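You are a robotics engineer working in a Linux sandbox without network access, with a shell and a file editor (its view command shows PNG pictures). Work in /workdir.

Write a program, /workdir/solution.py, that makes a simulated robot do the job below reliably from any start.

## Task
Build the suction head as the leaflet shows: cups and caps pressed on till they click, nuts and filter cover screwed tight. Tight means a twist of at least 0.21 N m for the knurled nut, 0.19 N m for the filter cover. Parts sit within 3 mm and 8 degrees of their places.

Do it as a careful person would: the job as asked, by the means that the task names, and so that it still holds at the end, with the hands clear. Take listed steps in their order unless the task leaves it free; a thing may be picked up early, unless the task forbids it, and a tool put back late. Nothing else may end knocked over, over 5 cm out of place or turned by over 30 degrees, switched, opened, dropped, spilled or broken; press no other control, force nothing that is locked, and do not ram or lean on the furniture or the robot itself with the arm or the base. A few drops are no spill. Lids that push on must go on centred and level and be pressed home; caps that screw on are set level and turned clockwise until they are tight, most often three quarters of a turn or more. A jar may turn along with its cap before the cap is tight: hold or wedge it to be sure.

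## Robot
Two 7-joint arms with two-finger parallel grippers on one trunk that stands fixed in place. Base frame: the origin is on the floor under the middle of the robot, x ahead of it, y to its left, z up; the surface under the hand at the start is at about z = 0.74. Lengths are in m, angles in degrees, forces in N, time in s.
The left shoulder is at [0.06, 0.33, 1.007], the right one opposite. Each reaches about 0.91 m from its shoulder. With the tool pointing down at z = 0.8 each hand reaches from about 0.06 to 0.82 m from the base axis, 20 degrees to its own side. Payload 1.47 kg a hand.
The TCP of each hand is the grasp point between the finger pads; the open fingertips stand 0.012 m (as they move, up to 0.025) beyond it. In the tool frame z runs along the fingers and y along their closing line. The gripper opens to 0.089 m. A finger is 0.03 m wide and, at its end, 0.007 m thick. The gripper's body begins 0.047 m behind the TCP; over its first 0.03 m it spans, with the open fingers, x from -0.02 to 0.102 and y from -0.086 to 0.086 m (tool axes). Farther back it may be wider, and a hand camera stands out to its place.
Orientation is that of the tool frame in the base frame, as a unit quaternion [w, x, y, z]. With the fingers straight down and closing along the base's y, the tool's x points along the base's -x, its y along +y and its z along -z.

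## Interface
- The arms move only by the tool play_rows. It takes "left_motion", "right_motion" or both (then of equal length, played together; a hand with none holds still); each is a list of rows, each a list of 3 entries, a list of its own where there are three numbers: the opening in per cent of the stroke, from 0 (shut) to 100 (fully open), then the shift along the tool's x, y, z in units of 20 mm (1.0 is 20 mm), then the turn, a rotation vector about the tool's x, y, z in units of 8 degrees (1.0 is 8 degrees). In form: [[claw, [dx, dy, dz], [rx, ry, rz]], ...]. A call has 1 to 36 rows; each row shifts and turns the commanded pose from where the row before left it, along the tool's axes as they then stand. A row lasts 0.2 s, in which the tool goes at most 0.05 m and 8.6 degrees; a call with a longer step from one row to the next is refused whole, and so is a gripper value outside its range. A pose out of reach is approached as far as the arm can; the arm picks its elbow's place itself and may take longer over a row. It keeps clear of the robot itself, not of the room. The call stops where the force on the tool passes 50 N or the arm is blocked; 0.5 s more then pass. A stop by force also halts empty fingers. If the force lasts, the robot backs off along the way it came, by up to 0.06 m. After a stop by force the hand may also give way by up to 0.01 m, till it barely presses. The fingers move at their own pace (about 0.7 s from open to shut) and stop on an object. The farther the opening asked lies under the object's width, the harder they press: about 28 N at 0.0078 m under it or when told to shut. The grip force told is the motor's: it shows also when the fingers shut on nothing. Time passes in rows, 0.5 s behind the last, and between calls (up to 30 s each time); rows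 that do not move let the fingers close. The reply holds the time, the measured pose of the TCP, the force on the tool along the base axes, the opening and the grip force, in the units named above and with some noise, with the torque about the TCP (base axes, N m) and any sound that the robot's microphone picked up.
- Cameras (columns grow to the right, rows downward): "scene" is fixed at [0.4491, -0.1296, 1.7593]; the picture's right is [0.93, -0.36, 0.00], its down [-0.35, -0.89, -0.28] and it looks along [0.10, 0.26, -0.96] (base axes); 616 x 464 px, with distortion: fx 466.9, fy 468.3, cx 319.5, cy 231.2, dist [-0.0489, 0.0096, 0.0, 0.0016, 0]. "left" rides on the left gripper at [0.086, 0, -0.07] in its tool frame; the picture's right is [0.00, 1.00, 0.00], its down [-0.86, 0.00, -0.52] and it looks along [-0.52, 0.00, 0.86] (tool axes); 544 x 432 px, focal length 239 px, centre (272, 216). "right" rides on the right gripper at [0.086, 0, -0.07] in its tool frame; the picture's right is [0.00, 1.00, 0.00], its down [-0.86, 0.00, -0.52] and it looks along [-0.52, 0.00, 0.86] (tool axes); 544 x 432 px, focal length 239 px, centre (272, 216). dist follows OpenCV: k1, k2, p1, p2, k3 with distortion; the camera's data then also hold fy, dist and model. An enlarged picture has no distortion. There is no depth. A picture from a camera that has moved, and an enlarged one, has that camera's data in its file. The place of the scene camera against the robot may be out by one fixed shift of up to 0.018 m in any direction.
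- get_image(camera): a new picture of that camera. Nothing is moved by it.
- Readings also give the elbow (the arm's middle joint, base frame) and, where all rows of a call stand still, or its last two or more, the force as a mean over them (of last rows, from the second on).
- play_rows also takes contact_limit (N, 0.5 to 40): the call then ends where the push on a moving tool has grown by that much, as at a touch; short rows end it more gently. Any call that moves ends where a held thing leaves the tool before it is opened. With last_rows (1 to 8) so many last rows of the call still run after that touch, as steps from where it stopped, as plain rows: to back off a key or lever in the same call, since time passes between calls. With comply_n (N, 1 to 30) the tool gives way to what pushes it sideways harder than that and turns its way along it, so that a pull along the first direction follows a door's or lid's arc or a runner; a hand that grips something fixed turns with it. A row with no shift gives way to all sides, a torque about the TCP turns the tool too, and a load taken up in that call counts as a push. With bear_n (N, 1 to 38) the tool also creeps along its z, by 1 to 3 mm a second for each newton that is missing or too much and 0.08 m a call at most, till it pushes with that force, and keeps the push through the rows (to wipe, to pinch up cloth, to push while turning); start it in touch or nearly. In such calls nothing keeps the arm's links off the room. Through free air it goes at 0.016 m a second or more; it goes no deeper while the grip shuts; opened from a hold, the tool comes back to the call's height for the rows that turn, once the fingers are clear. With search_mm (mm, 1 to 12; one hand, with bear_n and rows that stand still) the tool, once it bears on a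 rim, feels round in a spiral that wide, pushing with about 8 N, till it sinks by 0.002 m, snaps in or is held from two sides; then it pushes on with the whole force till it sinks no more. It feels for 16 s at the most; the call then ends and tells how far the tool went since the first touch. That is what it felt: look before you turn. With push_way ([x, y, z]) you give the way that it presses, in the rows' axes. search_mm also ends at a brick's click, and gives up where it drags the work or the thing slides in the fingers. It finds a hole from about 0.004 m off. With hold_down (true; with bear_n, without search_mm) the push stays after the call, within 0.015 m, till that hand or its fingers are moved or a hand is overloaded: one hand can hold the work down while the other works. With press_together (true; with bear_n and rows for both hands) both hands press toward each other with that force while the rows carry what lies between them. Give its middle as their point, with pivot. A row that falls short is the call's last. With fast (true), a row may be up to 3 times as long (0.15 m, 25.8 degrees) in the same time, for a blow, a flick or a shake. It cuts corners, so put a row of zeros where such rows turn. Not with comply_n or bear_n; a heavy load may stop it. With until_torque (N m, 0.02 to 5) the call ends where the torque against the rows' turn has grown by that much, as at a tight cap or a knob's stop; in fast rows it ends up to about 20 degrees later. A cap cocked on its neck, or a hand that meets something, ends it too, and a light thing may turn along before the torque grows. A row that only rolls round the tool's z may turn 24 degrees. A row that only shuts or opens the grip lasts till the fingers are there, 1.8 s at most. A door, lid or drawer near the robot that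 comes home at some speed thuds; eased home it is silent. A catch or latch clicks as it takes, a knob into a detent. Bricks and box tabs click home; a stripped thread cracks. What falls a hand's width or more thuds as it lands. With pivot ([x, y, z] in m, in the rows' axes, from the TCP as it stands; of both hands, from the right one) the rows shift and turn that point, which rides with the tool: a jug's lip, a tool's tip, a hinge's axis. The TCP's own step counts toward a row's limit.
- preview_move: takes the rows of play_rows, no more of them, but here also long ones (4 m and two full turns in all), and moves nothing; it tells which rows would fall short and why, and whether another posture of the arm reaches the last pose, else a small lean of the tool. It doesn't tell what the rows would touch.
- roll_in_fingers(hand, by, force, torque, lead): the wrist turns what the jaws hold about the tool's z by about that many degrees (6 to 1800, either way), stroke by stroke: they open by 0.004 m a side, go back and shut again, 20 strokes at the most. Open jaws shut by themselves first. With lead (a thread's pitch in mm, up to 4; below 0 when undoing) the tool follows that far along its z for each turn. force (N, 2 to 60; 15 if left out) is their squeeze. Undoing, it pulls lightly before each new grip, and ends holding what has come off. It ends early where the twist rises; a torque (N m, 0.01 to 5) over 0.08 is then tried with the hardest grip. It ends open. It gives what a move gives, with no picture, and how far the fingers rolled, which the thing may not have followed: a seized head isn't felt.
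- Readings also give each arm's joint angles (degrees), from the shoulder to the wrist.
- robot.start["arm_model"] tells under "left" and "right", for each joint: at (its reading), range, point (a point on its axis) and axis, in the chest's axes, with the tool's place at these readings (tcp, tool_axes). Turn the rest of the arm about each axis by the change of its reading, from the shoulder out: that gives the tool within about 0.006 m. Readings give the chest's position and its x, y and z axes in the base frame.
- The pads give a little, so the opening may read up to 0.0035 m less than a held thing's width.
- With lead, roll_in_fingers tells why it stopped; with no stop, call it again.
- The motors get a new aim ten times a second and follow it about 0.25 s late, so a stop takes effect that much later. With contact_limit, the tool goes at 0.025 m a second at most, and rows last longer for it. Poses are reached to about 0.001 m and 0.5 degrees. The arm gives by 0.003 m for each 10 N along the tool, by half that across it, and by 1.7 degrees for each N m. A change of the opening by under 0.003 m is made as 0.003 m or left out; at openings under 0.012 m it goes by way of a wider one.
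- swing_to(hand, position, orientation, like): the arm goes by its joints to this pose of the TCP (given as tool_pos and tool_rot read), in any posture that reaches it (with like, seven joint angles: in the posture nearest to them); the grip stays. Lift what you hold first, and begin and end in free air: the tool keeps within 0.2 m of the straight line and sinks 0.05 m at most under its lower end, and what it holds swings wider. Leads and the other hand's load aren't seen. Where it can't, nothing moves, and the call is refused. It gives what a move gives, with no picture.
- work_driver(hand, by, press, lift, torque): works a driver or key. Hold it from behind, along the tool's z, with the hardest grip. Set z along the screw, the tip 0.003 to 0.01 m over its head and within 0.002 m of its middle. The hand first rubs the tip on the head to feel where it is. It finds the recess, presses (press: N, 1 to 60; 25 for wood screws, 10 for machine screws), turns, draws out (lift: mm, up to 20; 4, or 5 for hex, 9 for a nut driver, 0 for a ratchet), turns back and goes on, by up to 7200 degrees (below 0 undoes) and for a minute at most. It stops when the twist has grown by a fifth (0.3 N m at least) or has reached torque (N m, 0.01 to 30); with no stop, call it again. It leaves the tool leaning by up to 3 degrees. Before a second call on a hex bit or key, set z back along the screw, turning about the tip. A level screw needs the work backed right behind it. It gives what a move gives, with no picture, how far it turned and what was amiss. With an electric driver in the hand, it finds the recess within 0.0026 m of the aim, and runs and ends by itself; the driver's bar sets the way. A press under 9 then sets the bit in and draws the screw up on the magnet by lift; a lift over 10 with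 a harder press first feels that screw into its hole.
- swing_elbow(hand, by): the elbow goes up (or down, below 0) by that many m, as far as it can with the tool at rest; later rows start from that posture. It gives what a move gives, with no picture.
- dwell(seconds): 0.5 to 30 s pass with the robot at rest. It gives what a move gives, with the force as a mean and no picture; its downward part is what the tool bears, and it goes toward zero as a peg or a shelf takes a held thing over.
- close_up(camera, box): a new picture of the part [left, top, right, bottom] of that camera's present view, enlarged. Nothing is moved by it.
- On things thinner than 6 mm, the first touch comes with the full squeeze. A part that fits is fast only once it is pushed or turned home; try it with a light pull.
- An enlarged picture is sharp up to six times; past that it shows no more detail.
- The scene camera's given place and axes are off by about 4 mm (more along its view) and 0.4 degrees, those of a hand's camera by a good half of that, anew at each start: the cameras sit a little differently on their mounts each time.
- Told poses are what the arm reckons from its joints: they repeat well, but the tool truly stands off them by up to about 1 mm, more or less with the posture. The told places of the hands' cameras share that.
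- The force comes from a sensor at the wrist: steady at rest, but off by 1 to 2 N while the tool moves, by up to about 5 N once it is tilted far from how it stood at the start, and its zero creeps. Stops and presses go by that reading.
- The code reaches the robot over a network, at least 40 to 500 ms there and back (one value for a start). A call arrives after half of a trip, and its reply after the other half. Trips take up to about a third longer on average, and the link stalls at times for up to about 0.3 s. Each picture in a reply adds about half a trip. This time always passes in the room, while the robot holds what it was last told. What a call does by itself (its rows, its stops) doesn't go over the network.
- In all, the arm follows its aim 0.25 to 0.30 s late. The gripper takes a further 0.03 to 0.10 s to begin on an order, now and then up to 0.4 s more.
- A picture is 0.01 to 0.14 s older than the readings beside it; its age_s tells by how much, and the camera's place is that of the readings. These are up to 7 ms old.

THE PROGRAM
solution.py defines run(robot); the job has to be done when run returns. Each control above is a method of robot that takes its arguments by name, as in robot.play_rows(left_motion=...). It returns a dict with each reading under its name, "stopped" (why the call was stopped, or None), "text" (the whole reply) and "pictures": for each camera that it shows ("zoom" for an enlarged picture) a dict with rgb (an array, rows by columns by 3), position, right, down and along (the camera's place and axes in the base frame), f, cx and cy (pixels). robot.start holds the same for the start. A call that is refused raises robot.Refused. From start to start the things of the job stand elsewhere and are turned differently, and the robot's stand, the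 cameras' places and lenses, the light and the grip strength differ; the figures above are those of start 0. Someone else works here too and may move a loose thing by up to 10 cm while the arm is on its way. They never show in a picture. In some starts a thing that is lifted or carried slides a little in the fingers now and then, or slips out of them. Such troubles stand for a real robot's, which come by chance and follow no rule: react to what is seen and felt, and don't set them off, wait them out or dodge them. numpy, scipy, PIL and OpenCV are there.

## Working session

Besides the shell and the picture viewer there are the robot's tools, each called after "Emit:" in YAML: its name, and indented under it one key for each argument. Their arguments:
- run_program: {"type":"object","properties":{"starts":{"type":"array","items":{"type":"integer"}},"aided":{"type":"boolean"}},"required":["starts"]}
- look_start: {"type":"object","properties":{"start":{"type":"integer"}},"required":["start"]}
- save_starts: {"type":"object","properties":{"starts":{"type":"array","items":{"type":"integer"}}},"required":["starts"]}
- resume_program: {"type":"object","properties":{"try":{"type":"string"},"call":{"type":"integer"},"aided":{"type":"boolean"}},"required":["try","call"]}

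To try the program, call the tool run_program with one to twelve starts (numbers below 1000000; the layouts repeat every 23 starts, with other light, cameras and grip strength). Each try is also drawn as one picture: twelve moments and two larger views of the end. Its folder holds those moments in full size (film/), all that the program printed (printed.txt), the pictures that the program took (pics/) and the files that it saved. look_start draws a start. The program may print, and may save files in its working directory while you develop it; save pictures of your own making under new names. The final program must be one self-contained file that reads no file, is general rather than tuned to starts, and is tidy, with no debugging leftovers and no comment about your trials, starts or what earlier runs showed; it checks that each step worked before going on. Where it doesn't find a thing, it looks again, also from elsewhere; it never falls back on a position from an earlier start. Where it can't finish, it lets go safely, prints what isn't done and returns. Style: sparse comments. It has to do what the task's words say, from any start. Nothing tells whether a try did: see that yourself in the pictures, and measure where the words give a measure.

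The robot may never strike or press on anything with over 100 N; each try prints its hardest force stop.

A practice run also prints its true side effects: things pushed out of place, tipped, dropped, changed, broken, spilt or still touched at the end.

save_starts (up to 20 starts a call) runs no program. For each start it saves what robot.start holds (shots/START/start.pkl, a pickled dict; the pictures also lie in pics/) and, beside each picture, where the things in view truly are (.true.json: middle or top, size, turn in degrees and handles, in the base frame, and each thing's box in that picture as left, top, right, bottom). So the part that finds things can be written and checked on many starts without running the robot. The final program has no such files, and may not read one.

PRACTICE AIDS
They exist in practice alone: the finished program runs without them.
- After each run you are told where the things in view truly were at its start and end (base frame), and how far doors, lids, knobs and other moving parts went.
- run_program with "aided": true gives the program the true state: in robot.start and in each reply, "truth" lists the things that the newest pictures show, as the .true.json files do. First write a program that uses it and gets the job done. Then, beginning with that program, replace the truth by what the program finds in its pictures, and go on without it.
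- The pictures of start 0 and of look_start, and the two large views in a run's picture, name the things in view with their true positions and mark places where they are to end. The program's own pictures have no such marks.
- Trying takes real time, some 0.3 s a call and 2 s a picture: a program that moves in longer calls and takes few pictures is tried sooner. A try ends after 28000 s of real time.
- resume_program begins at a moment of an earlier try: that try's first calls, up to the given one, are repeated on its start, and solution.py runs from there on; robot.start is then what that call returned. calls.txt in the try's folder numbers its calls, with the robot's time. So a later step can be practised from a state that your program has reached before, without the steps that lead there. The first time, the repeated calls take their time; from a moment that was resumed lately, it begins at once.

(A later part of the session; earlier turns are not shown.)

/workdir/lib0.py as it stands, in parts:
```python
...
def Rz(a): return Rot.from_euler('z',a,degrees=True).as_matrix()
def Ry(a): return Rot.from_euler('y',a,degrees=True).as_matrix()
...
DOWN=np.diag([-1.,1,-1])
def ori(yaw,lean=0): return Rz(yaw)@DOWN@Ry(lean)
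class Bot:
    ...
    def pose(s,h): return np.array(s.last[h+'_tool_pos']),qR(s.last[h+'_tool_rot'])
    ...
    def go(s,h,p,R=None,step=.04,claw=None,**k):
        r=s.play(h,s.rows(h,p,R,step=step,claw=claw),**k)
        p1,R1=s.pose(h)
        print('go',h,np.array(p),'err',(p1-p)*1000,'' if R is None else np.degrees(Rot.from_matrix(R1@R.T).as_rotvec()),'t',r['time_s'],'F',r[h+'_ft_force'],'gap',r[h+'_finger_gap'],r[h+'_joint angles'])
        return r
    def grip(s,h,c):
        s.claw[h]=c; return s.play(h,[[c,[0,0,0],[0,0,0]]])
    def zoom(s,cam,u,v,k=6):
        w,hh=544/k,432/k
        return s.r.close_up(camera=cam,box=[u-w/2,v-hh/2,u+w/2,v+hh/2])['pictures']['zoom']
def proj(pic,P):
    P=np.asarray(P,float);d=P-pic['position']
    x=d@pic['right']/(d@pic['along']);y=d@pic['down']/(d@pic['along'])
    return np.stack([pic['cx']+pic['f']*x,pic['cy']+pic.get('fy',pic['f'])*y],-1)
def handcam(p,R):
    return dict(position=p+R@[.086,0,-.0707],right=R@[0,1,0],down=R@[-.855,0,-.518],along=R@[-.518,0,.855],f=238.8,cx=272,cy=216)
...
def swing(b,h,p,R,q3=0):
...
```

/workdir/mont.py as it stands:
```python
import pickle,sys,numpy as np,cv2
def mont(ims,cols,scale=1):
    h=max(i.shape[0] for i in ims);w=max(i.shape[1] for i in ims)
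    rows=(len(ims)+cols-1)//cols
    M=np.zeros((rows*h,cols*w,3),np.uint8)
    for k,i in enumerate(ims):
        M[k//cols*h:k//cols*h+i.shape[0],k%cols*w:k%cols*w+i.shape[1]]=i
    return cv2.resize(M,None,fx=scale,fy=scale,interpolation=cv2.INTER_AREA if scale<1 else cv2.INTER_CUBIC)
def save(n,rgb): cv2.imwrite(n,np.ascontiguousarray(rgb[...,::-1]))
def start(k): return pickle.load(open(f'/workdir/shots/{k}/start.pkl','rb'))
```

Emit:
run_program:
  starts: [0]

```text
start 0: the program crashed; ended at 88 s after 61 calls; force stops 0; side effects: none; picture: runs/005_start0/film.png
truly, at the start (base frame, m): spacer ring middle [0.68, 0.375, 0.746], turned -156.0 degrees; spacer ring middle [0.522, 0.067, 0.746], turned 0.0 degrees; spacer ring middle [0.598, 0.348, 0.746], turned 52.0 degrees; spacer ring middle [0.454, 0.229, 0.746], turned -74.0 degrees; stop bar middle [0.772, 0.322, 0.748], turned -73.0 degrees; air filter middle [0.532, 0.014, 0.757], turned -126.0 degrees; suction cup middle [0.761, -0.192, 0.757], turned -7.0 degrees; suction cup middle [0.431, -0.212, 0.757], turned -97.0 degrees; suction cup middle [0.7, -0.253, 0.757], turned -95.0 degrees; suction cup middle [0.702, -0.158, 0.757], turned -28.0 degrees; blanking cap middle [0.752, 0.078, 0.748], turned 141.0 degrees; knurled nut middle [0.474, 0.305, 0.748], turned 139.0 degrees; blanking cap middle [0.748, 0.167, 0.748], turned 80.0 degrees; knurled nut middle [0.548, 0.381, 0.748], turned 133.0 degrees; filter cover middle [0.559, -0.188, 0.766], turned -22.0 degrees
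truly, at the end (base frame, m): spacer ring middle [0.68, 0.375, 0.746], turned -156.0 degrees; spacer ring middle [0.522, 0.067, 0.746], turned 0.0 degrees; spacer ring middle [0.598, 0.348, 0.746], turned 52.0 degrees; spacer ring middle [0.454, 0.229, 0.746], turned -74.0 degrees; stop bar middle [0.772, 0.322, 0.748], turned -73.0 degrees; air filter middle [0.532, 0.014, 0.757], turned -126.0 degrees; suction cup middle [0.761, -0.192, 0.757], turned -7.0 degrees; suction cup middle [0.431, -0.212, 0.757], turned -97.0 degrees; suction cup middle [0.7, -0.253, 0.757], turned -95.0 degrees; suction cup middle [0.702, -0.158, 0.757], turned -28.0 degrees; blanking cap middle [0.752, 0.078, 0.748], turned 141.0 degrees; knurled nut middle [0.474, 0.305, 0.748], turned 139.0 degrees; blanking cap middle [0.748, 0.167, 0.748], turned 80.0 degrees; knurled nut middle [0.548, 0.381, 0.748], turned 133.0 degrees; filter cover middle [0.559, -0.188, 0.766], turned -22.0 degrees
 [-0.2  0.2 -0.5] [-0.2292  0.1146  0.    ] dt 1.8 real 1.8 [  27.   36.    0.   81.   -0.   63. -153.] [27.5, 36.1, -0.1, 80.9, -0.1, 63.2, -152.5] None
   dwell [0.6201, -0.0401, 0.8801] [0.0, 0.0, 1.0, -0.001]
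swing right [ 0.62 -0.04  0.88] err [-0.4 -0.2  0.1] [-0.081   0.081   0.1621] dt 3.0 real 2.7 [ 27.  36.   0.  81.  -0.  63. -63.] [26.8, 35.9, 0.8, 81.1, -0.5, 63.1, -62.4] None
   dwell [0.6196, -0.0402, 0.8799] [0.0, 0.705, 0.709, -0.001]
swing right [ 0.62 -0.04  0.88] err [ 0.3 -0.1  0. ] [ 0.2292  0.1146 -0.2292] dt 3.0 real 2.5 [27. 36.  0. 81. -0. 63. 27.] [28.3, 35.9, -1.4, 81.1, 1.1, 63.0, 26.9] None
   dwell [0.6203, -0.0402, 0.8799] [-0.002, 1.0, -0.001, -0.001]
swing right [ 0.62 -0.04  0.88] err [-0.1  0.   0. ] [ 0.081  -0.081  -0.1621] dt 3.0 real 2.2 [ 27.  36.   0.  81.  -0.  63. 117.] [27.7, 35.7, -0.5, 81.5, 0.3, 62.7, 117.4] None
   dwell [0.6198, -0.04, 0.8799] [0.001, -0.707, 0.707, 0.0]
swing right [ 0.5  -0.2   0.95] err [-0.5  0.   0.2] [-0.1146 -0.1146  0.    ] dt 6.8 real 6.2 [  16.   -1.    0.  121.    0.   60. -164.] [12.2, -1.2, 4.2, 121.2, 0.0, 59.9, -163.6] None
swing right [ 0.6  -0.3   0.84] err [ 0.2  0.2 -0.3] [-0.0344 -0.0224  0.1092] dt 2.7 real 3.6 [ -7.  16.   0. 129. -86.  -4. -99.] [-5.2, 16.4, -1.4, 129.0, -86.0, -4.1, -99.4] None
Traceback (most recent call last):
  File "solution.py", line 113, in run
    swing(b,h,[.6,-.3,.84],ori(0,-35)); see('cupside',h,[.7,-.253,.757],5); see('plateside',h,[.6,-.1,.76],2)
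                                                                            ~~~^^^^^^^^^^^^^^^^^^^^^^^^^^^^^^
  File "solution.py", line 89, in see
    u,v=proj(handcam(*b.pose(h)),P); pics[name]=b.zoom(h,u,v,k); pics[name]['tool']=b.pose(h); pics[name]['q']=b.last[h+'_joint angles']
                                                ~~~~~~^^^^^^^^^
  File "solution.py", line 42, in zoom
    return s.r.close_up(camera=cam,box=[u-w/2,v-hh/2,u+w/2,v+hh/2])['pictures']['zoom']
           ~~~~~~~~~~~~^^^^^^^^^^^^^^^^^^^^^^^^^^^^^^^^^^^^^^^^^^^^
Refused: 755.7764575837737 is not a number from 0 to 544
```

```bash
cd /workdir; d=$(ls -d runs/* | tail -1); cat $d/printed.txt; python3 -c "
from mont import *
p=pickle.load(open('$d/pics.pkl','rb'))
save('view/a.png',mont([v['rgb'] for v in p.values()],5,0.72))
"
```

```text
swing left [0.62 0.1  0.9 ] err [ 0.   0.2 -0.7] [ 0.2292 -0.1146  0.    ] dt 2.4 real 2.2 [  22.   29.    0.   88.   -0.   62. -158.] [21.9, 29.5, 0.6, 88.1, -0.6, 62.4, -157.2] None
.1, 0.0]
right_torque: [0.01, 0.01, -0.01]
right_finger_gap: 0.0888
right_finger_force: 0.1
right_joint angles: [41.6, -7.5, -12.2, 112.8, -1.6, 74.5, -150.0]
right_elbow: [0.0771, -0.3299, 1.304]
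chest position: [-0.0, -0.0001, 1.0071]
chest axes: [[1.0, 0.0, 0.0], [0.0, 1.0, 0.0], [0.0, 0.0, 1.0]]
   dwell [0.6199, 0.1002, 0.9003] [0.002, 0.0, 1.0, 0.002]
   dwell [0.6199, 0.1001, 0.9003] [0.002, 0.0, 1.0, 0.002]
zero [0.6199, 0.1001, 0.9003] [0.002, 0.0, 1.0, 0.002]
zero [0.6199, 0.1001, 0.9003] [0.002, 0.0, 1.0, 0.002]
zero [0.6199, 0.1001, 0.9003] [0.002, 0.0, 1.0, 0.002]
   dwell [0.6199, 0.1002, 0.9003] [0.002, 0.0, 1.0, 0.002]
x.3 [0.6199, 0.1001, 0.9003] [0.002, 0.0, 1.0, 0.002]
x.3 [0.6199, 0.1002, 0.9003] [0.002, 0.0, 1.0, 0.002]
x.3 [0.619, 0.1005, 0.9] [0.002, 0.0, 1.0, 0.002]
x.3 [0.619, 0.1005, 0.9] [0.002, 0.0, 1.0, 0.002]
x.3 [0.6187, 0.0993, 0.9003] [0.002, 0.0, 1.0, 0.002]
x.3 [0.6187, 0.0993, 0.9003] [0.002, 0.0, 1.0, 0.002]
z20 [0.6185, 0.0994, 0.8805] [0.003, 0.0, 1.0, 0.002]
   dwell [0.6181, 0.0995, 0.8802] [0.002, 0.0, 1.0, 0.002]
z20 [0.6182, 0.0996, 0.8999] [0.002, 0.0, 1.0, 0.002]
   dwell [0.6178, 0.0997, 0.8998] [0.002, 0.0, 1.0, 0.002]
z20 [0.6181, 0.0997, 0.8797] [0.002, 0.0, 1.0, 0.002]
   dwell [0.618, 0.0997, 0.8797] [0.002, 0.0, 1.0, 0.002]
z20 [0.618, 0.0998, 0.8995] [0.002, 0.0, 1.0, 0.002]
   dwell [0.618, 0.0997, 0.8994] [0.002, 0.0, 1.0, 0.002]
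swing left [0.62 0.1  0.88] err [ 0.4 -0.1  0. ] [ 0.2292 -0.2292  0.    ] dt 1.0 real 0.9 [  22.   31.    0.   90.   -0.   60. -158.] [21.2, 30.7, 1.6, 89.6, -1.3, 59.7, -156.8] None
   dwell [0.6202, 0.1, 0.8801] [0.002, 0.0, 1.0, 0.002]
swing left [0.62 0.1  0.88] err [ 0.1 -0.4 -0.1] [ 0.0573 -0.0992  0.1006] dt 2.5 real 2.1 [ 22.  31.   0.  90.   0.  60. -98.] [21.2, 30.6, 1.5, 89.6, -1.0, 59.6, -96.9] None
   dwell [0.6201, 0.0997, 0.8799] [0.001, -0.5, 0.866, 0.0]
swing left [0.62 0.1  0.88] err [ 0.  -0.4 -0.2] [ 0.1565  0.0419 -0.1006] dt 2.5 real 1.8 [ 22.  31.   0.  90.   0.  60. -38.] [23.6, 30.8, -1.5, 89.4, 0.7, 59.9, -38.1] None
   dwell [0.62, 0.0998, 0.8798] [0.0, 0.865, -0.501, -0.001]
swing left [0.62 0.1  0.88] err [ 0.   0.4 -0.3] [0.1146 0.1146 0.    ] dt 2.4 real 2.4 [22. 31.  0. 90.  0. 60. 22.] [22.9, 30.7, -0.7, 89.4, 0.4, 60.0, 22.1] None
   dwell [0.6199, 0.1002, 0.8797] [-0.001, 1.0, -0.001, -0.001]
swing left [0.62 0.1  0.88] err [-0.3  0.2 -0.3] [-0.1146  0.1985  0.0015] dt 2.4 real 1.9 [22. 31.  0. 90.  0. 60. 82.] [23.5, 30.7, -1.6, 89.5, 1.1, 60.0, 81.6] None
   dwell [0.6198, 0.1004, 0.8797] [-0.001, 0.867, 0.499, -0.002]
swing left [0.62 0.18 0.86] err [ 0.1 -0.1  0.2] [-0.2292  0.1146  0.2292] dt 6.1 real 4.8 [  15.   27.    0.   99.    0.   54. -165.] [13.7, 27.2, 1.4, 98.5, -0.5, 54.4, -164.5] None
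swing left [0.62 0.18 0.86] err [ 0.  -0.5 -0.2] [-0.1621  0.      0.1621] dt 3.0 real 2.2 [ 15.  27.   0.  99.   0.  54. -75.] [15.6, 27.2, -0.7, 98.6, 0.4, 54.2, -75.1] None
swing left [0.62 0.18 0.86] err [-0.1 -0.4 -0.1] [0.     0.1146 0.1146] dt 3.0 real 2.2 [15. 27.  0. 99.  0. 54. 15.] [16.3, 27.2, -1.5, 98.5, 0.8, 54.4, 14.6] None
go left [0.45 0.3  0.95] err [ 0.   0.9 -0.1]  t 55.2 F [0.1, -0.2, 0.2] gap 0.0888 [10.3, -13.9, -5.7, 134.4, -1.5, 59.4, 5.6]
go left [0.72 0.2  0.85] err [0.8 0.4 1. ]  t 58.4 F [-0.2, -0.3, 0.2] gap 0.0888 [12.5, 47.9, -2.2, 65.8, 1.8, 66.4, 10.2]
go left [0.4 0.4 1. ] err [-0.9 -1.6 -1.6]  t 62.1 F [-0.1, -0.4, 0.1] gap 0.0888 [1.0, -25.7, -10.6, 136.0, -4.9, 69.5, -6.9]
swing right [ 0.62 -0.04  0.88] err [-0.2  0.2 -0.5] [-0.2292  0.1146  0.    ] dt 1.8 real 1.8 [  27.   36.    0.   81.   -0.   63. -153.] [27.5, 36.1, -0.1, 80.9, -0.1, 63.2, -152.5] None
   dwell [0.6201, -0.0401, 0.8801] [0.0, 0.0, 1.0, -0.001]
swing right [ 0.62 -0.04  0.88] err [-0.4 -0.2  0.1] [-0.081   0.081   0.1621] dt 3.0 real 2.7 [ 27.  36.   0.  81.  -0.  63. -63.] [26.8, 35.9, 0.8, 81.1, -0.5, 63.1, -62.4] None
   dwell [0.6196, -0.0402, 0.8799] [0.0, 0.705, 0.709, -0.001]
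swing right [ 0.62 -0.04  0.88] err [ 0.3 -0.1  0. ] [ 0.2292  0.1146 -0.2292] dt 3.0 real 2.5 [27. 36.  0. 81. -0. 63. 27.] [28.3, 35.9, -1.4, 81.1, 1.1, 63.0, 26.9] None
   dwell [0.6203, -0.0402, 0.8799] [-0.002, 1.0, -0.001, -0.001]
swing right [ 0.62 -0.04  0.88] err [-0.1  0.   0. ] [ 0.081  -0.081  -0.1621] dt 3.0 real 2.2 [ 27.  36.   0.  81.  -0.  63. 117.] [27.7, 35.7, -0.5, 81.5, 0.3, 62.7, 117.4] None
   dwell [0.6198, -0.04, 0.8799] [0.001, -0.707, 0.707, 0.0]
swing right [ 0.5  -0.2   0.95] err [-0.5  0.   0.2] [-0.1146 -0.1146  0.    ] dt 6.8 real 6.2 [  16.   -1.    0.  121.    0.   60. -164.] [12.2, -1.2, 4.2, 121.2, 0.0, 59.9, -163.6] None
swing right [ 0.6  -0.3   0.84] err [ 0.2  0.2 -0.3] [-0.0344 -0.0224  0.1092] dt 2.7 real 3.6 [ -7.  16.   0. 129. -86.  -4. -99.] [-5.2, 16.4, -1.4, 129.0, -86.0, -4.1, -99.4] None
Traceback (most recent call last):
  File "solution.py", line 113, in run
    swing(b,h,[.6,-.3,.84],ori(0,-35)); see('cupside',h,[.7,-.253,.757],5); see('plateside',h,[.6,-.1,.76],2)
                                                                            ~~~^^^^^^^^^^^^^^^^^^^^^^^^^^^^^^
  File "solution.py", line 89, in see
    u,v=proj(handcam(*b.pose(h)),P); pics[name]=b.zoom(h,u,v,k); pics[name]['tool']=b.pose(h); pics[name]['q']=b.last[h+'_joint angles']
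                                                ~~~~~~^^^^^^^^^
  File "solution.py", line 42, in zoom
    return s.r.close_up(camera=cam,box=[u-w/2,v-hh/2,u+w/2,v+hh/2])['pictures']['zoom']
           ~~~~~~~~~~~~^^^^^^^^^^^^^^^^^^^^^^^^^^^^^^^^^^^^^^^^^^^^
Refused: 755.7764575837737 is not a number from 0 to 544Traceback (most recent call last):
  File "<string>", line 3, in <module>
    p=pickle.load(open('runs/005_start0/pics.pkl','rb'))
                  ~~~~^^^^^^^^^^^^^^^^^^^^^^^^^^^^^^^^^
FileNotFoundError: [Errno 2] No such file or directory: 'runs/005_start0/pics.pkl'
```

View /workdir/view/a.png

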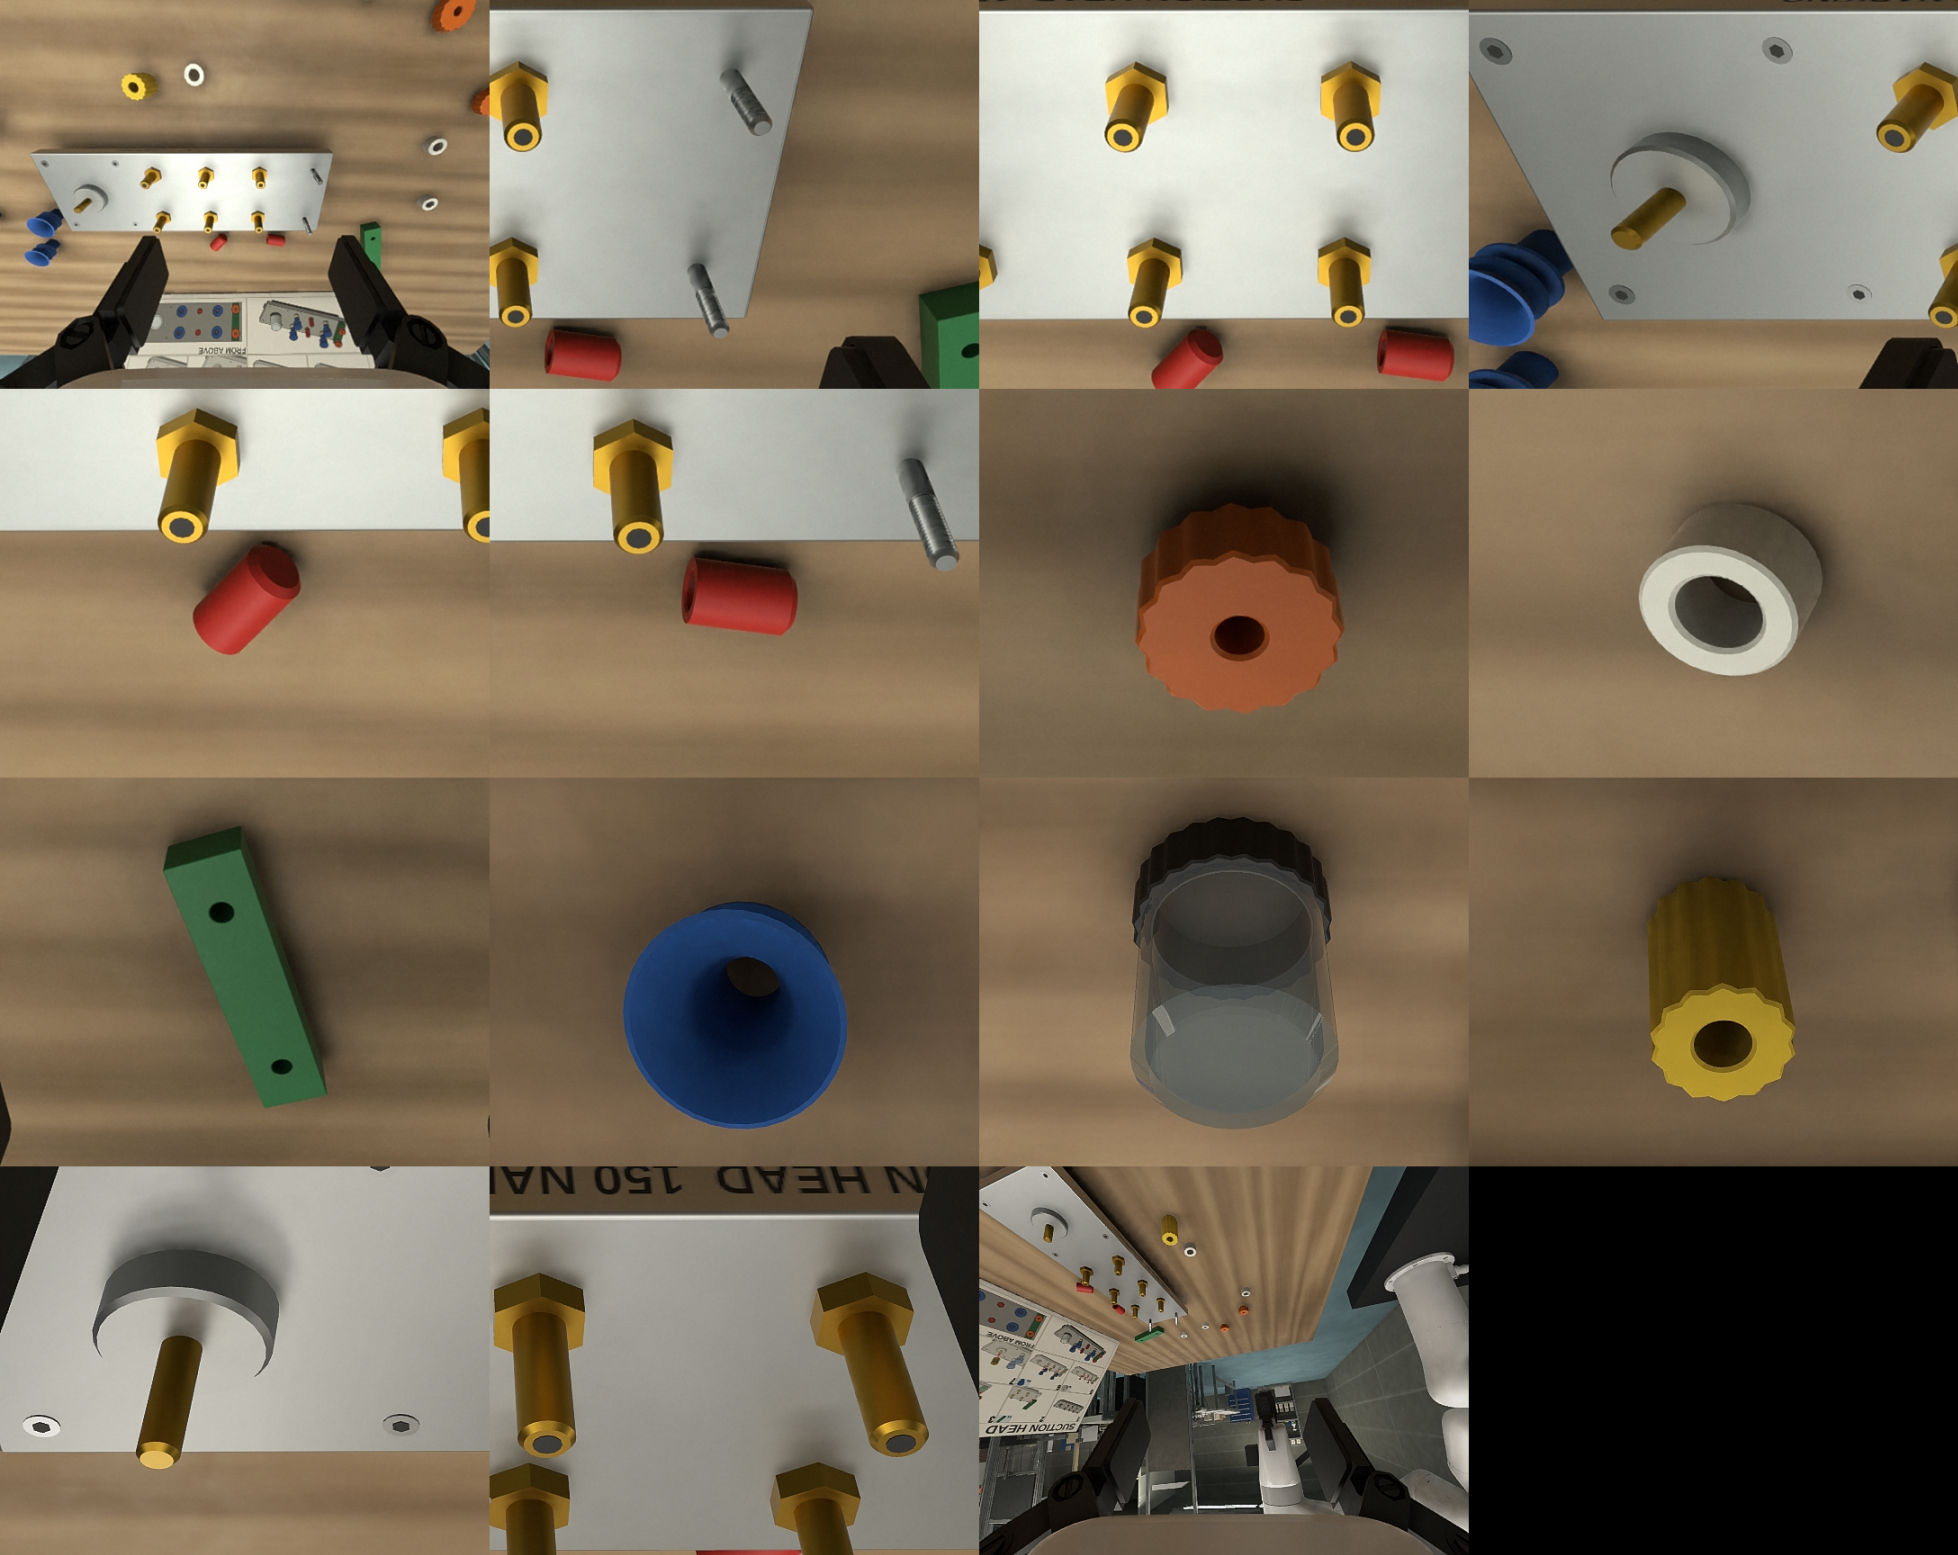

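```bash
cd /workdir; python3 - <<'E'
s=open('lib0.py').read()
s=s.replace("        w,hh=544/k,432/k\n","        w,hh=544/k,432/k; u=float(np.clip(u,w/2,544-w/2)); v=float(np.clip(v,hh/2,432-hh/2))\n")
s=s.replace("box=[u-w/2,v-hh/2,u+w/2,v+hh/2]","box=[max(0,u-w/2),max(0,v-hh/2),min(544,u+w/2),min(432,v+hh/2)]")
open('lib0.py','w').write(s)
E
cat >> mont.py <<'E'
import json,glob,os
def load(f):
    d=json.load(open(f[:-4]+'.json')); d={k:(np.array(v) if isinstance(v,list) else v) for k,v in d.items()}
    d['rgb']=cv2.imread(f)[...,::-1].copy(); return d
def pics(run): return [load(f) for f in sorted(glob.glob(glob.glob(f'/workdir/runs/{run:03d}_*')[0]+'/pics/*.png'))]
E
cat > e3.py <<'E'
def run(robot):
    b=Bot(robot); pics={}
    def see(name,h,P,k=4):
        u,v=proj(handcam(*b.pose(h)),P); pics[name]=b.zoom(h,u,v,k); pics[name]['tool']=b.pose(h); pics[name]['q']=b.last[h+'_joint angles']
    h='right'; t=time.time(); print(t)
    b.go('left',[.4,.4,1.0])
    swing(b,h,[.5,-.02,.845],ori(0,-30)); see('plateside2',h,[.6,.03,.77],2); see('boss',h,[.64,-.05,.79],4)
    swing(b,h,[.45,-.1,1.0],ori(0))
    swing(b,'left',[.45,.2,.95],ori(0)); 
    swing(b,h,[.45,-.05,1.05],Rz(90)@DOWN@Ry(-90)@Rz(180))
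    see('grip_side',h,[.45,.2,1.05],1.3)
    swing(b,'left',[.45,.2,.95],ori(90)); b.grip('left',35)
    see('grip_front',h,[.45,.2,1.05],1.3)
    see('grip_front2',h,[.45,.2,.97],3)
    print(time.time())
    pickle.dump(pics,open('pics.pkl','wb'))
E
cat lib0.py e3.py > solution.py
```

```text
(no output)
```

Emit:
run_program:
  starts: [0,23,46,69]

```text
start 0: the program ran to its end; ended at 17 s after 12 calls; force stops 0; side effects: none; picture: runs/006_start0/film.png
truly, at the start (base frame, m): spacer ring middle [0.68, 0.375, 0.746], turned -156.0 degrees; spacer ring middle [0.522, 0.067, 0.746], turned 0.0 degrees; spacer ring middle [0.598, 0.348, 0.746], turned 52.0 degrees; spacer ring middle [0.454, 0.229, 0.746], turned -74.0 degrees; stop bar middle [0.772, 0.322, 0.748], turned -73.0 degrees; air filter middle [0.532, 0.014, 0.757], turned -126.0 degrees; suction cup middle [0.761, -0.192, 0.757], turned -7.0 degrees; suction cup middle [0.431, -0.212, 0.757], turned -97.0 degrees; suction cup middle [0.7, -0.253, 0.757], turned -95.0 degrees; suction cup middle [0.702, -0.158, 0.757], turned -28.0 degrees; blanking cap middle [0.752, 0.078, 0.748], turned 141.0 degrees; knurled nut middle [0.474, 0.305, 0.748], turned 139.0 degrees; blanking cap middle [0.748, 0.167, 0.748], turned 80.0 degrees; knurled nut middle [0.548, 0.381, 0.748], turned 133.0 degrees; filter cover middle [0.559, -0.188, 0.766], turned -22.0 degrees
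truly, at the end (base frame, m): spacer ring middle [0.68, 0.375, 0.746], turned -156.0 degrees; spacer ring middle [0.522, 0.067, 0.746], turned 0.0 degrees; spacer ring middle [0.598, 0.348, 0.746], turned 52.0 degrees; spacer ring middle [0.454, 0.229, 0.746], turned -74.0 degrees; stop bar middle [0.772, 0.322, 0.748], turned -73.0 degrees; air filter middle [0.532, 0.014, 0.757], turned -126.0 degrees; suction cup middle [0.761, -0.192, 0.757], turned -7.0 degrees; suction cup middle [0.431, -0.212, 0.757], turned -97.0 degrees; suction cup middle [0.7, -0.253, 0.757], turned -95.0 degrees; suction cup middle [0.702, -0.158, 0.757], turned -28.0 degrees; blanking cap middle [0.752, 0.078, 0.748], turned 141.0 degrees; knurled nut middle [0.474, 0.305, 0.748], turned 139.0 degrees; blanking cap middle [0.748, 0.167, 0.748], turned 80.0 degrees; knurled nut middle [0.548, 0.381, 0.748], turned 133.0 degrees; filter cover middle [0.559, -0.188, 0.766], turned -22.0 degrees
1798191729.1701674
go left [0.4 0.4 1. ] err [-0.7 -0.1  0. ]  t 1.9 F [-0.2, -0.3, -0.2] gap 0.0888 [64.9, -55.3, -54.4, 132.2, -41.9, 88.3, -152.2]
swing right [ 0.5   -0.02   0.845] err [-0.1  0.7 -0.4] [-0.2511 -0.2689  0.0514] dt 2.1 real 2.5 [ 37.  14.   0. 129. -55.  22. -94.] [36.4, 13.6, 0.7, 128.7, -55.4, 21.9, -93.7] None
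swing right [ 0.45 -0.1   1.  ] err [-0.3 -0.2  0.3] [ 0.     -0.3438  0.1146] dt 2.7 real 1.8 [  31.   -4.    0.  116.    0.   68. -149.] [27.4, -4.6, 3.1, 116.6, 0.1, 67.8, -149.7] None
swing left [0.45 0.2  0.95] err [ 0.6  0.1 -0.8] [0.     0.1146 0.2292] dt 2.1 real 2.8 [  18.  -10.    0.  131.    0.   59. -162.] [18.9, -9.8, -0.5, 130.6, -0.1, 59.3, -161.4] None
swing right [ 0.45 -0.05  1.05] err [-0.4 -0.2 -0.5] [0. 0. 0.] dt 2.8 real 1.9 [   6.   -1.    0.  137.   94.   86. -137.] [16.2, -0.8, -10.6, 137.4, 93.9, 86.2, -136.8] None
swing left [0.45 0.2  0.95] err [-0.1  0.   0.1] [ 0.1621 -0.      0.    ] dt 3.0 real 3.2 [ 18. -10.   0. 131.   0.  59. -72.] [16.7, -9.9, 1.7, 130.6, 0.3, 59.5, -71.8] None
1798191753.449599

start 23: the program ran to its end; ended at 15 s after 12 calls; force stops 0; side effects: none; picture: runs/006_start23/film.png
truly, at the start (base frame, m): spacer ring middle [0.68, 0.375, 0.746], turned -156.0 degrees; spacer ring middle [0.522, 0.067, 0.746], turned 0.0 degrees; spacer ring middle [0.598, 0.348, 0.746], turned 52.0 degrees; spacer ring middle [0.454, 0.229, 0.746], turned -74.0 degrees; stop bar middle [0.772, 0.322, 0.748], turned -73.0 degrees; air filter middle [0.532, 0.014, 0.757], turned -126.0 degrees; suction cup middle [0.761, -0.192, 0.757], turned -7.0 degrees; suction cup middle [0.431, -0.212, 0.757], turned -97.0 degrees; suction cup middle [0.7, -0.253, 0.757], turned -95.0 degrees; suction cup middle [0.702, -0.158, 0.757], turned -28.0 degrees; blanking cap middle [0.752, 0.078, 0.748], turned 141.0 degrees; knurled nut middle [0.474, 0.305, 0.748], turned 139.0 degrees; blanking cap middle [0.748, 0.167, 0.748], turned 80.0 degrees; knurled nut middle [0.548, 0.381, 0.748], turned 133.0 degrees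; filter cover middle [0.559, -0.188, 0.766], turned -22.0 degrees
truly, at the end (base frame, m): spacer ring middle [0.68, 0.375, 0.746], turned -156.0 degrees; spacer ring middle [0.522, 0.067, 0.746], turned 0.0 degrees; spacer ring middle [0.598, 0.348, 0.746], turned 52.0 degrees; spacer ring middle [0.454, 0.229, 0.746], turned -74.0 degrees; stop bar middle [0.772, 0.322, 0.748], turned -73.0 degrees; air filter middle [0.532, 0.014, 0.757], turned -126.0 degrees; suction cup middle [0.761, -0.192, 0.757], turned -7.0 degrees; suction cup middle [0.431, -0.212, 0.757], turned -97.0 degrees; suction cup middle [0.7, -0.253, 0.757], turned -95.0 degrees; suction cup middle [0.702, -0.158, 0.757], turned -28.0 degrees; blanking cap middle [0.752, 0.078, 0.748], turned 141.0 degrees; knurled nut middle [0.474, 0.305, 0.748], turned 139.0 degrees; blanking cap middle [0.748, 0.167, 0.748], turned 80.0 degrees; knurled nut middle [0.548, 0.381, 0.748], turned 133.0 degrees; filter cover middle [0.559, -0.188, 0.766], turned -22.0 degrees
1798191729.2946904
go left [0.4 0.4 1. ] err [-0.2  0.5 -0.4]  t 1.7 F [0.0, 0.1, 0.1] gap 0.0889 [67.7, -58.6, -55.1, 131.8, -44.3, 90.9, -150.0]
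swing right [ 0.5   -0.02   0.845] err [ 0.2 -0.4 -0.7] [ 0.0593 -0.1285 -0.2213] dt 1.9 real 2.5 [ 37.  13.   0. 129. -55.  22. -94.] [36.1, 13.5, 0.8, 128.9, -55.8, 21.7, -93.2] None
swing right [ 0.45 -0.1   1.  ] err [ 0.1  0.6 -0.2] [ 0.      0.     -0.1146] dt 2.3 real 1.8 [  31.   -4.    0.  116.   -0.   68. -149.] [27.2, -4.3, 3.3, 116.3, 0.3, 67.9, -149.6] None
swing left [0.45 0.2  0.95] err [ 0.1 -0.2 -0.3] [0.     0.     0.1146] dt 2.1 real 2.7 [  18.  -10.    0.  131.   -0.   59. -162.] [18.3, -10.0, 0.2, 130.6, 0.0, 59.3, -161.4] None
swing right [ 0.45 -0.05  1.05] err [ 0.7 -0.2  0.1] [ 0.      0.     -0.2292] dt 2.7 real 2.1 [   6.   -1.    0.  138.   94.   86. -137.] [16.1, -0.9, -10.5, 137.4, 94.1, 86.0, -136.8] None
swing left [0.45 0.2  0.95] err [-0.2 -0.3 -0.1] [0.2431 0.081  0.1621] dt 2.8 real 2.4 [ 18. -10.   0. 131.  -0.  59. -72.] [16.8, -9.9, 1.6, 130.5, 0.1, 59.5, -71.4] None
1798191754.34696

start 46: the program ran to its end; ended at 20 s after 12 calls; force stops 0; side effects: none; picture: runs/006_start46/film.png
truly, at the start (base frame, m): spacer ring middle [0.68, 0.375, 0.746], turned -156.0 degrees; spacer ring middle [0.522, 0.068, 0.746], turned 0.0 degrees; spacer ring middle [0.598, 0.348, 0.746], turned 52.0 degrees; spacer ring middle [0.454, 0.229, 0.746], turned -74.0 degrees; stop bar middle [0.772, 0.322, 0.748], turned -73.0 degrees; air filter middle [0.532, 0.014, 0.757], turned -126.0 degrees; suction cup middle [0.762, -0.192, 0.757], turned -7.0 degrees; suction cup middle [0.431, -0.212, 0.757], turned -97.0 degrees; suction cup middle [0.7, -0.253, 0.757], turned -95.0 degrees; suction cup middle [0.702, -0.158, 0.757], turned -28.0 degrees; blanking cap middle [0.752, 0.078, 0.748], turned 141.0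 degrees; knurled nut middle [0.474, 0.305, 0.748], turned 139.0 degrees; blanking cap middle [0.748, 0.167, 0.748], turned 80.0 degrees; knurled nut middle [0.548, 0.381, 0.748], turned 133.0 degrees; filter cover middle [0.559, -0.188, 0.766], turned -22.0 degrees
truly, at the end (base frame, m): spacer ring middle [0.68, 0.375, 0.746], turned -156.0 degrees; spacer ring middle [0.522, 0.068, 0.746], turned 0.0 degrees; spacer ring middle [0.598, 0.348, 0.746], turned 52.0 degrees; spacer ring middle [0.454, 0.229, 0.746], turned -74.0 degrees; stop bar middle [0.772, 0.322, 0.748], turned -73.0 degrees; air filter middle [0.532, 0.014, 0.757], turned -126.0 degrees; suction cup middle [0.762, -0.192, 0.757], turned -7.0 degrees; suction cup middle [0.431, -0.212, 0.757], turned -97.0 degrees; suction cup middle [0.7, -0.253, 0.757], turned -95.0 degrees; suction cup middle [0.702, -0.158, 0.757], turned -28.0 degrees; blanking cap middle [0.752, 0.078, 0.748], turned 141.0 degrees; knurled nut middle [0.474, 0.305, 0.748], turned 139.0 degrees; blanking cap middle [0.748, 0.167, 0.748], turned 80.0 degrees; knurled nut middle [0.548, 0.381, 0.748], turned 133.0 degrees; filter cover middle [0.559, -0.188, 0.766], turned -22.0 degrees
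1798191734.2104836
go left [0.4 0.4 1. ] err [-1.1 -0.3 -0.4]  t 1.9 F [-0.1, -0.2, 0.1] gap 0.0888 [64.9, -55.6, -54.4, 132.4, -42.0, 88.3, -152.1]
swing right [ 0.5   -0.02   0.845] err [-0.3 -0.3 -0.4] [-0.081   0.0929 -0.1404] dt 5.5 real 4.4 [ 37.  13.   0. 129. -55.  22. -94.] [35.5, 13.5, 1.6, 128.8, -55.0, 22.0, -94.1] None
swing right [ 0.45 -0.1   1.  ] err [-0.2 -0.3  0.2] [ 0.1146 -0.2292  0.    ] dt 2.4 real 2.4 [  31.   -4.    0.  116.    0.   68. -149.] [26.6, -4.6, 3.8, 116.7, 0.3, 67.6, -149.7] None
swing left [0.45 0.2  0.95] err [ 0.1 -0.7 -0.3] [ 0.2292  0.1146 -0.2292] dt 2.1 real 1.8 [  18.  -10.    0.  131.    0.   59. -162.] [18.2, -9.8, 0.4, 130.5, -0.1, 59.5, -161.7] None
swing right [ 0.45 -0.05  1.05] err [ 0.2 -0.1  0.4] [-0.1146 -0.1146  0.    ] dt 3.0 real 3.3 [   6.   -1.    0.  137.   94.   86. -137.] [15.6, -1.0, -9.9, 137.4, 93.8, 85.9, -136.7] None
swing left [0.45 0.2  0.95] err [ 0.  -0.2 -0.1] [-0.081  0.081 -0.081] dt 2.9 real 2.8 [ 18. -10.   0. 131.   0.  59. -72.] [16.2, -9.9, 2.0, 130.5, 0.6, 59.4, -72.2] None
1798191762.964546

start 69: the program ran to its end; ended at 15 s after 12 calls; force stops 0; side effects: none; picture: runs/006_start69/film.png
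truly, at the start (base frame, m): spacer ring middle [0.68, 0.375, 0.746], turned -156.0 degrees; spacer ring middle [0.522, 0.067, 0.746], turned 0.0 degrees; spacer ring middle [0.598, 0.348, 0.746], turned 52.0 degrees; spacer ring middle [0.454, 0.229, 0.746], turned -74.0 degrees; stop bar middle [0.772, 0.322, 0.748], turned -73.0 degrees; air filter middle [0.532, 0.014, 0.757], turned -126.0 degrees; suction cup middle [0.761, -0.192, 0.757], turned -7.0 degrees; suction cup middle [0.431, -0.212, 0.757], turned -97.0 degrees; suction cup middle [0.7, -0.253, 0.757], turned -95.0 degrees; suction cup middle [0.702, -0.158, 0.757], turned -28.0 degrees; blanking cap middle [0.752, 0.078, 0.748], turned 141.0 degrees; knurled nut middle [0.474, 0.305, 0.748], turned 139.0 degrees; blanking cap middle [0.748, 0.167, 0.748], turned 80.0 degrees; knurled nut middle [0.548, 0.381, 0.748], turned 133.0 degrees; filter cover middle [0.559, -0.188, 0.766], turned -22.0 degrees
truly, at the end (base frame, m): spacer ring middle [0.68, 0.375, 0.746], turned -156.0 degrees; spacer ring middle [0.522, 0.067, 0.746], turned 0.0 degrees; spacer ring middle [0.598, 0.348, 0.746], turned 52.0 degrees; spacer ring middle [0.454, 0.229, 0.746], turned -74.0 degrees; stop bar middle [0.772, 0.322, 0.748], turned -73.0 degrees; air filter middle [0.532, 0.014, 0.757], turned -126.0 degrees; suction cup middle [0.761, -0.192, 0.757], turned -7.0 degrees; suction cup middle [0.431, -0.212, 0.757], turned -97.0 degrees; suction cup middle [0.7, -0.253, 0.757], turned -95.0 degrees; suction cup middle [0.702, -0.158, 0.757], turned -28.0 degrees; blanking cap middle [0.752, 0.078, 0.748], turned 141.0 degrees; knurled nut middle [0.474, 0.305, 0.748], turned 139.0 degrees; blanking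 cap middle [0.748, 0.167, 0.748], turned 80.0 degrees; knurled nut middle [0.548, 0.381, 0.748], turned 133.0 degrees; filter cover middle [0.559, -0.188, 0.766], turned -22.0 degrees
1798191726.345593
go left [0.4 0.4 1. ] err [ 0.   0.5 -0.6]  t 1.7 F [0.0, -0.1, 0.1] gap 0.0887 [49.9, -41.4, -48.4, 133.8, -30.2, 78.5, -163.7]
swing right [ 0.5   -0.02   0.845] err [0.3 0.4 0.1] [-0.1404 -0.1583  0.0811] dt 2.1 real 2.6 [ 37.  14.   0. 129. -55.  22. -94.] [36.5, 13.5, 0.6, 128.7, -55.3, 21.9, -93.8] None
swing right [ 0.45 -0.1   1.  ] err [-0.2 -0.2  0.2] [0.2292 0.     0.2292] dt 2.4 real 1.8 [  31.   -4.    0.  116.    0.   68. -149.] [27.5, -4.5, 2.9, 116.4, 0.4, 68.0, -150.1] None
swing left [0.45 0.2  0.95] err [ 0.3  0.1 -0.1] [0.1146 0.1146 0.    ] dt 1.9 real 3.0 [  18.  -10.    0.  131.    0.   59. -162.] [19.4, -9.8, -0.9, 130.5, -0.3, 59.5, -161.4] None
swing right [ 0.45 -0.05  1.05] err [ 0.2 -0.1  0.4] [0.     0.     0.4584] dt 2.8 real 2.3 [   6.   -1.    0.  137.   94.   86. -137.] [16.4, -1.1, -10.7, 137.6, 94.1, 85.8, -136.7] None
swing left [0.45 0.2  0.95] err [ 0.2 -0.1  0. ] [0.081  0.2431 0.    ] dt 2.8 real 2.0 [ 18. -10.   0. 131.   0.  59. -72.] [17.2, -9.8, 1.2, 130.4, 0.2, 59.6, -71.7] None
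1798191750.5364158
```

```bash
cd /workdir; grep -h '^17' runs/00[6-9]*/printed.txt; python3 -c "
from mont import *
p=pics(5)[3:]+pics(6)[3:]
save('view/a.png',mont([v['rgb'] for v in p],5,0.72))
"
```

```text
1798191729.1701674
1798191753.449599
1798191729.2946904
1798191754.34696
1798191734.2104836
1798191762.964546
1798191726.345593
1798191750.5364158
```

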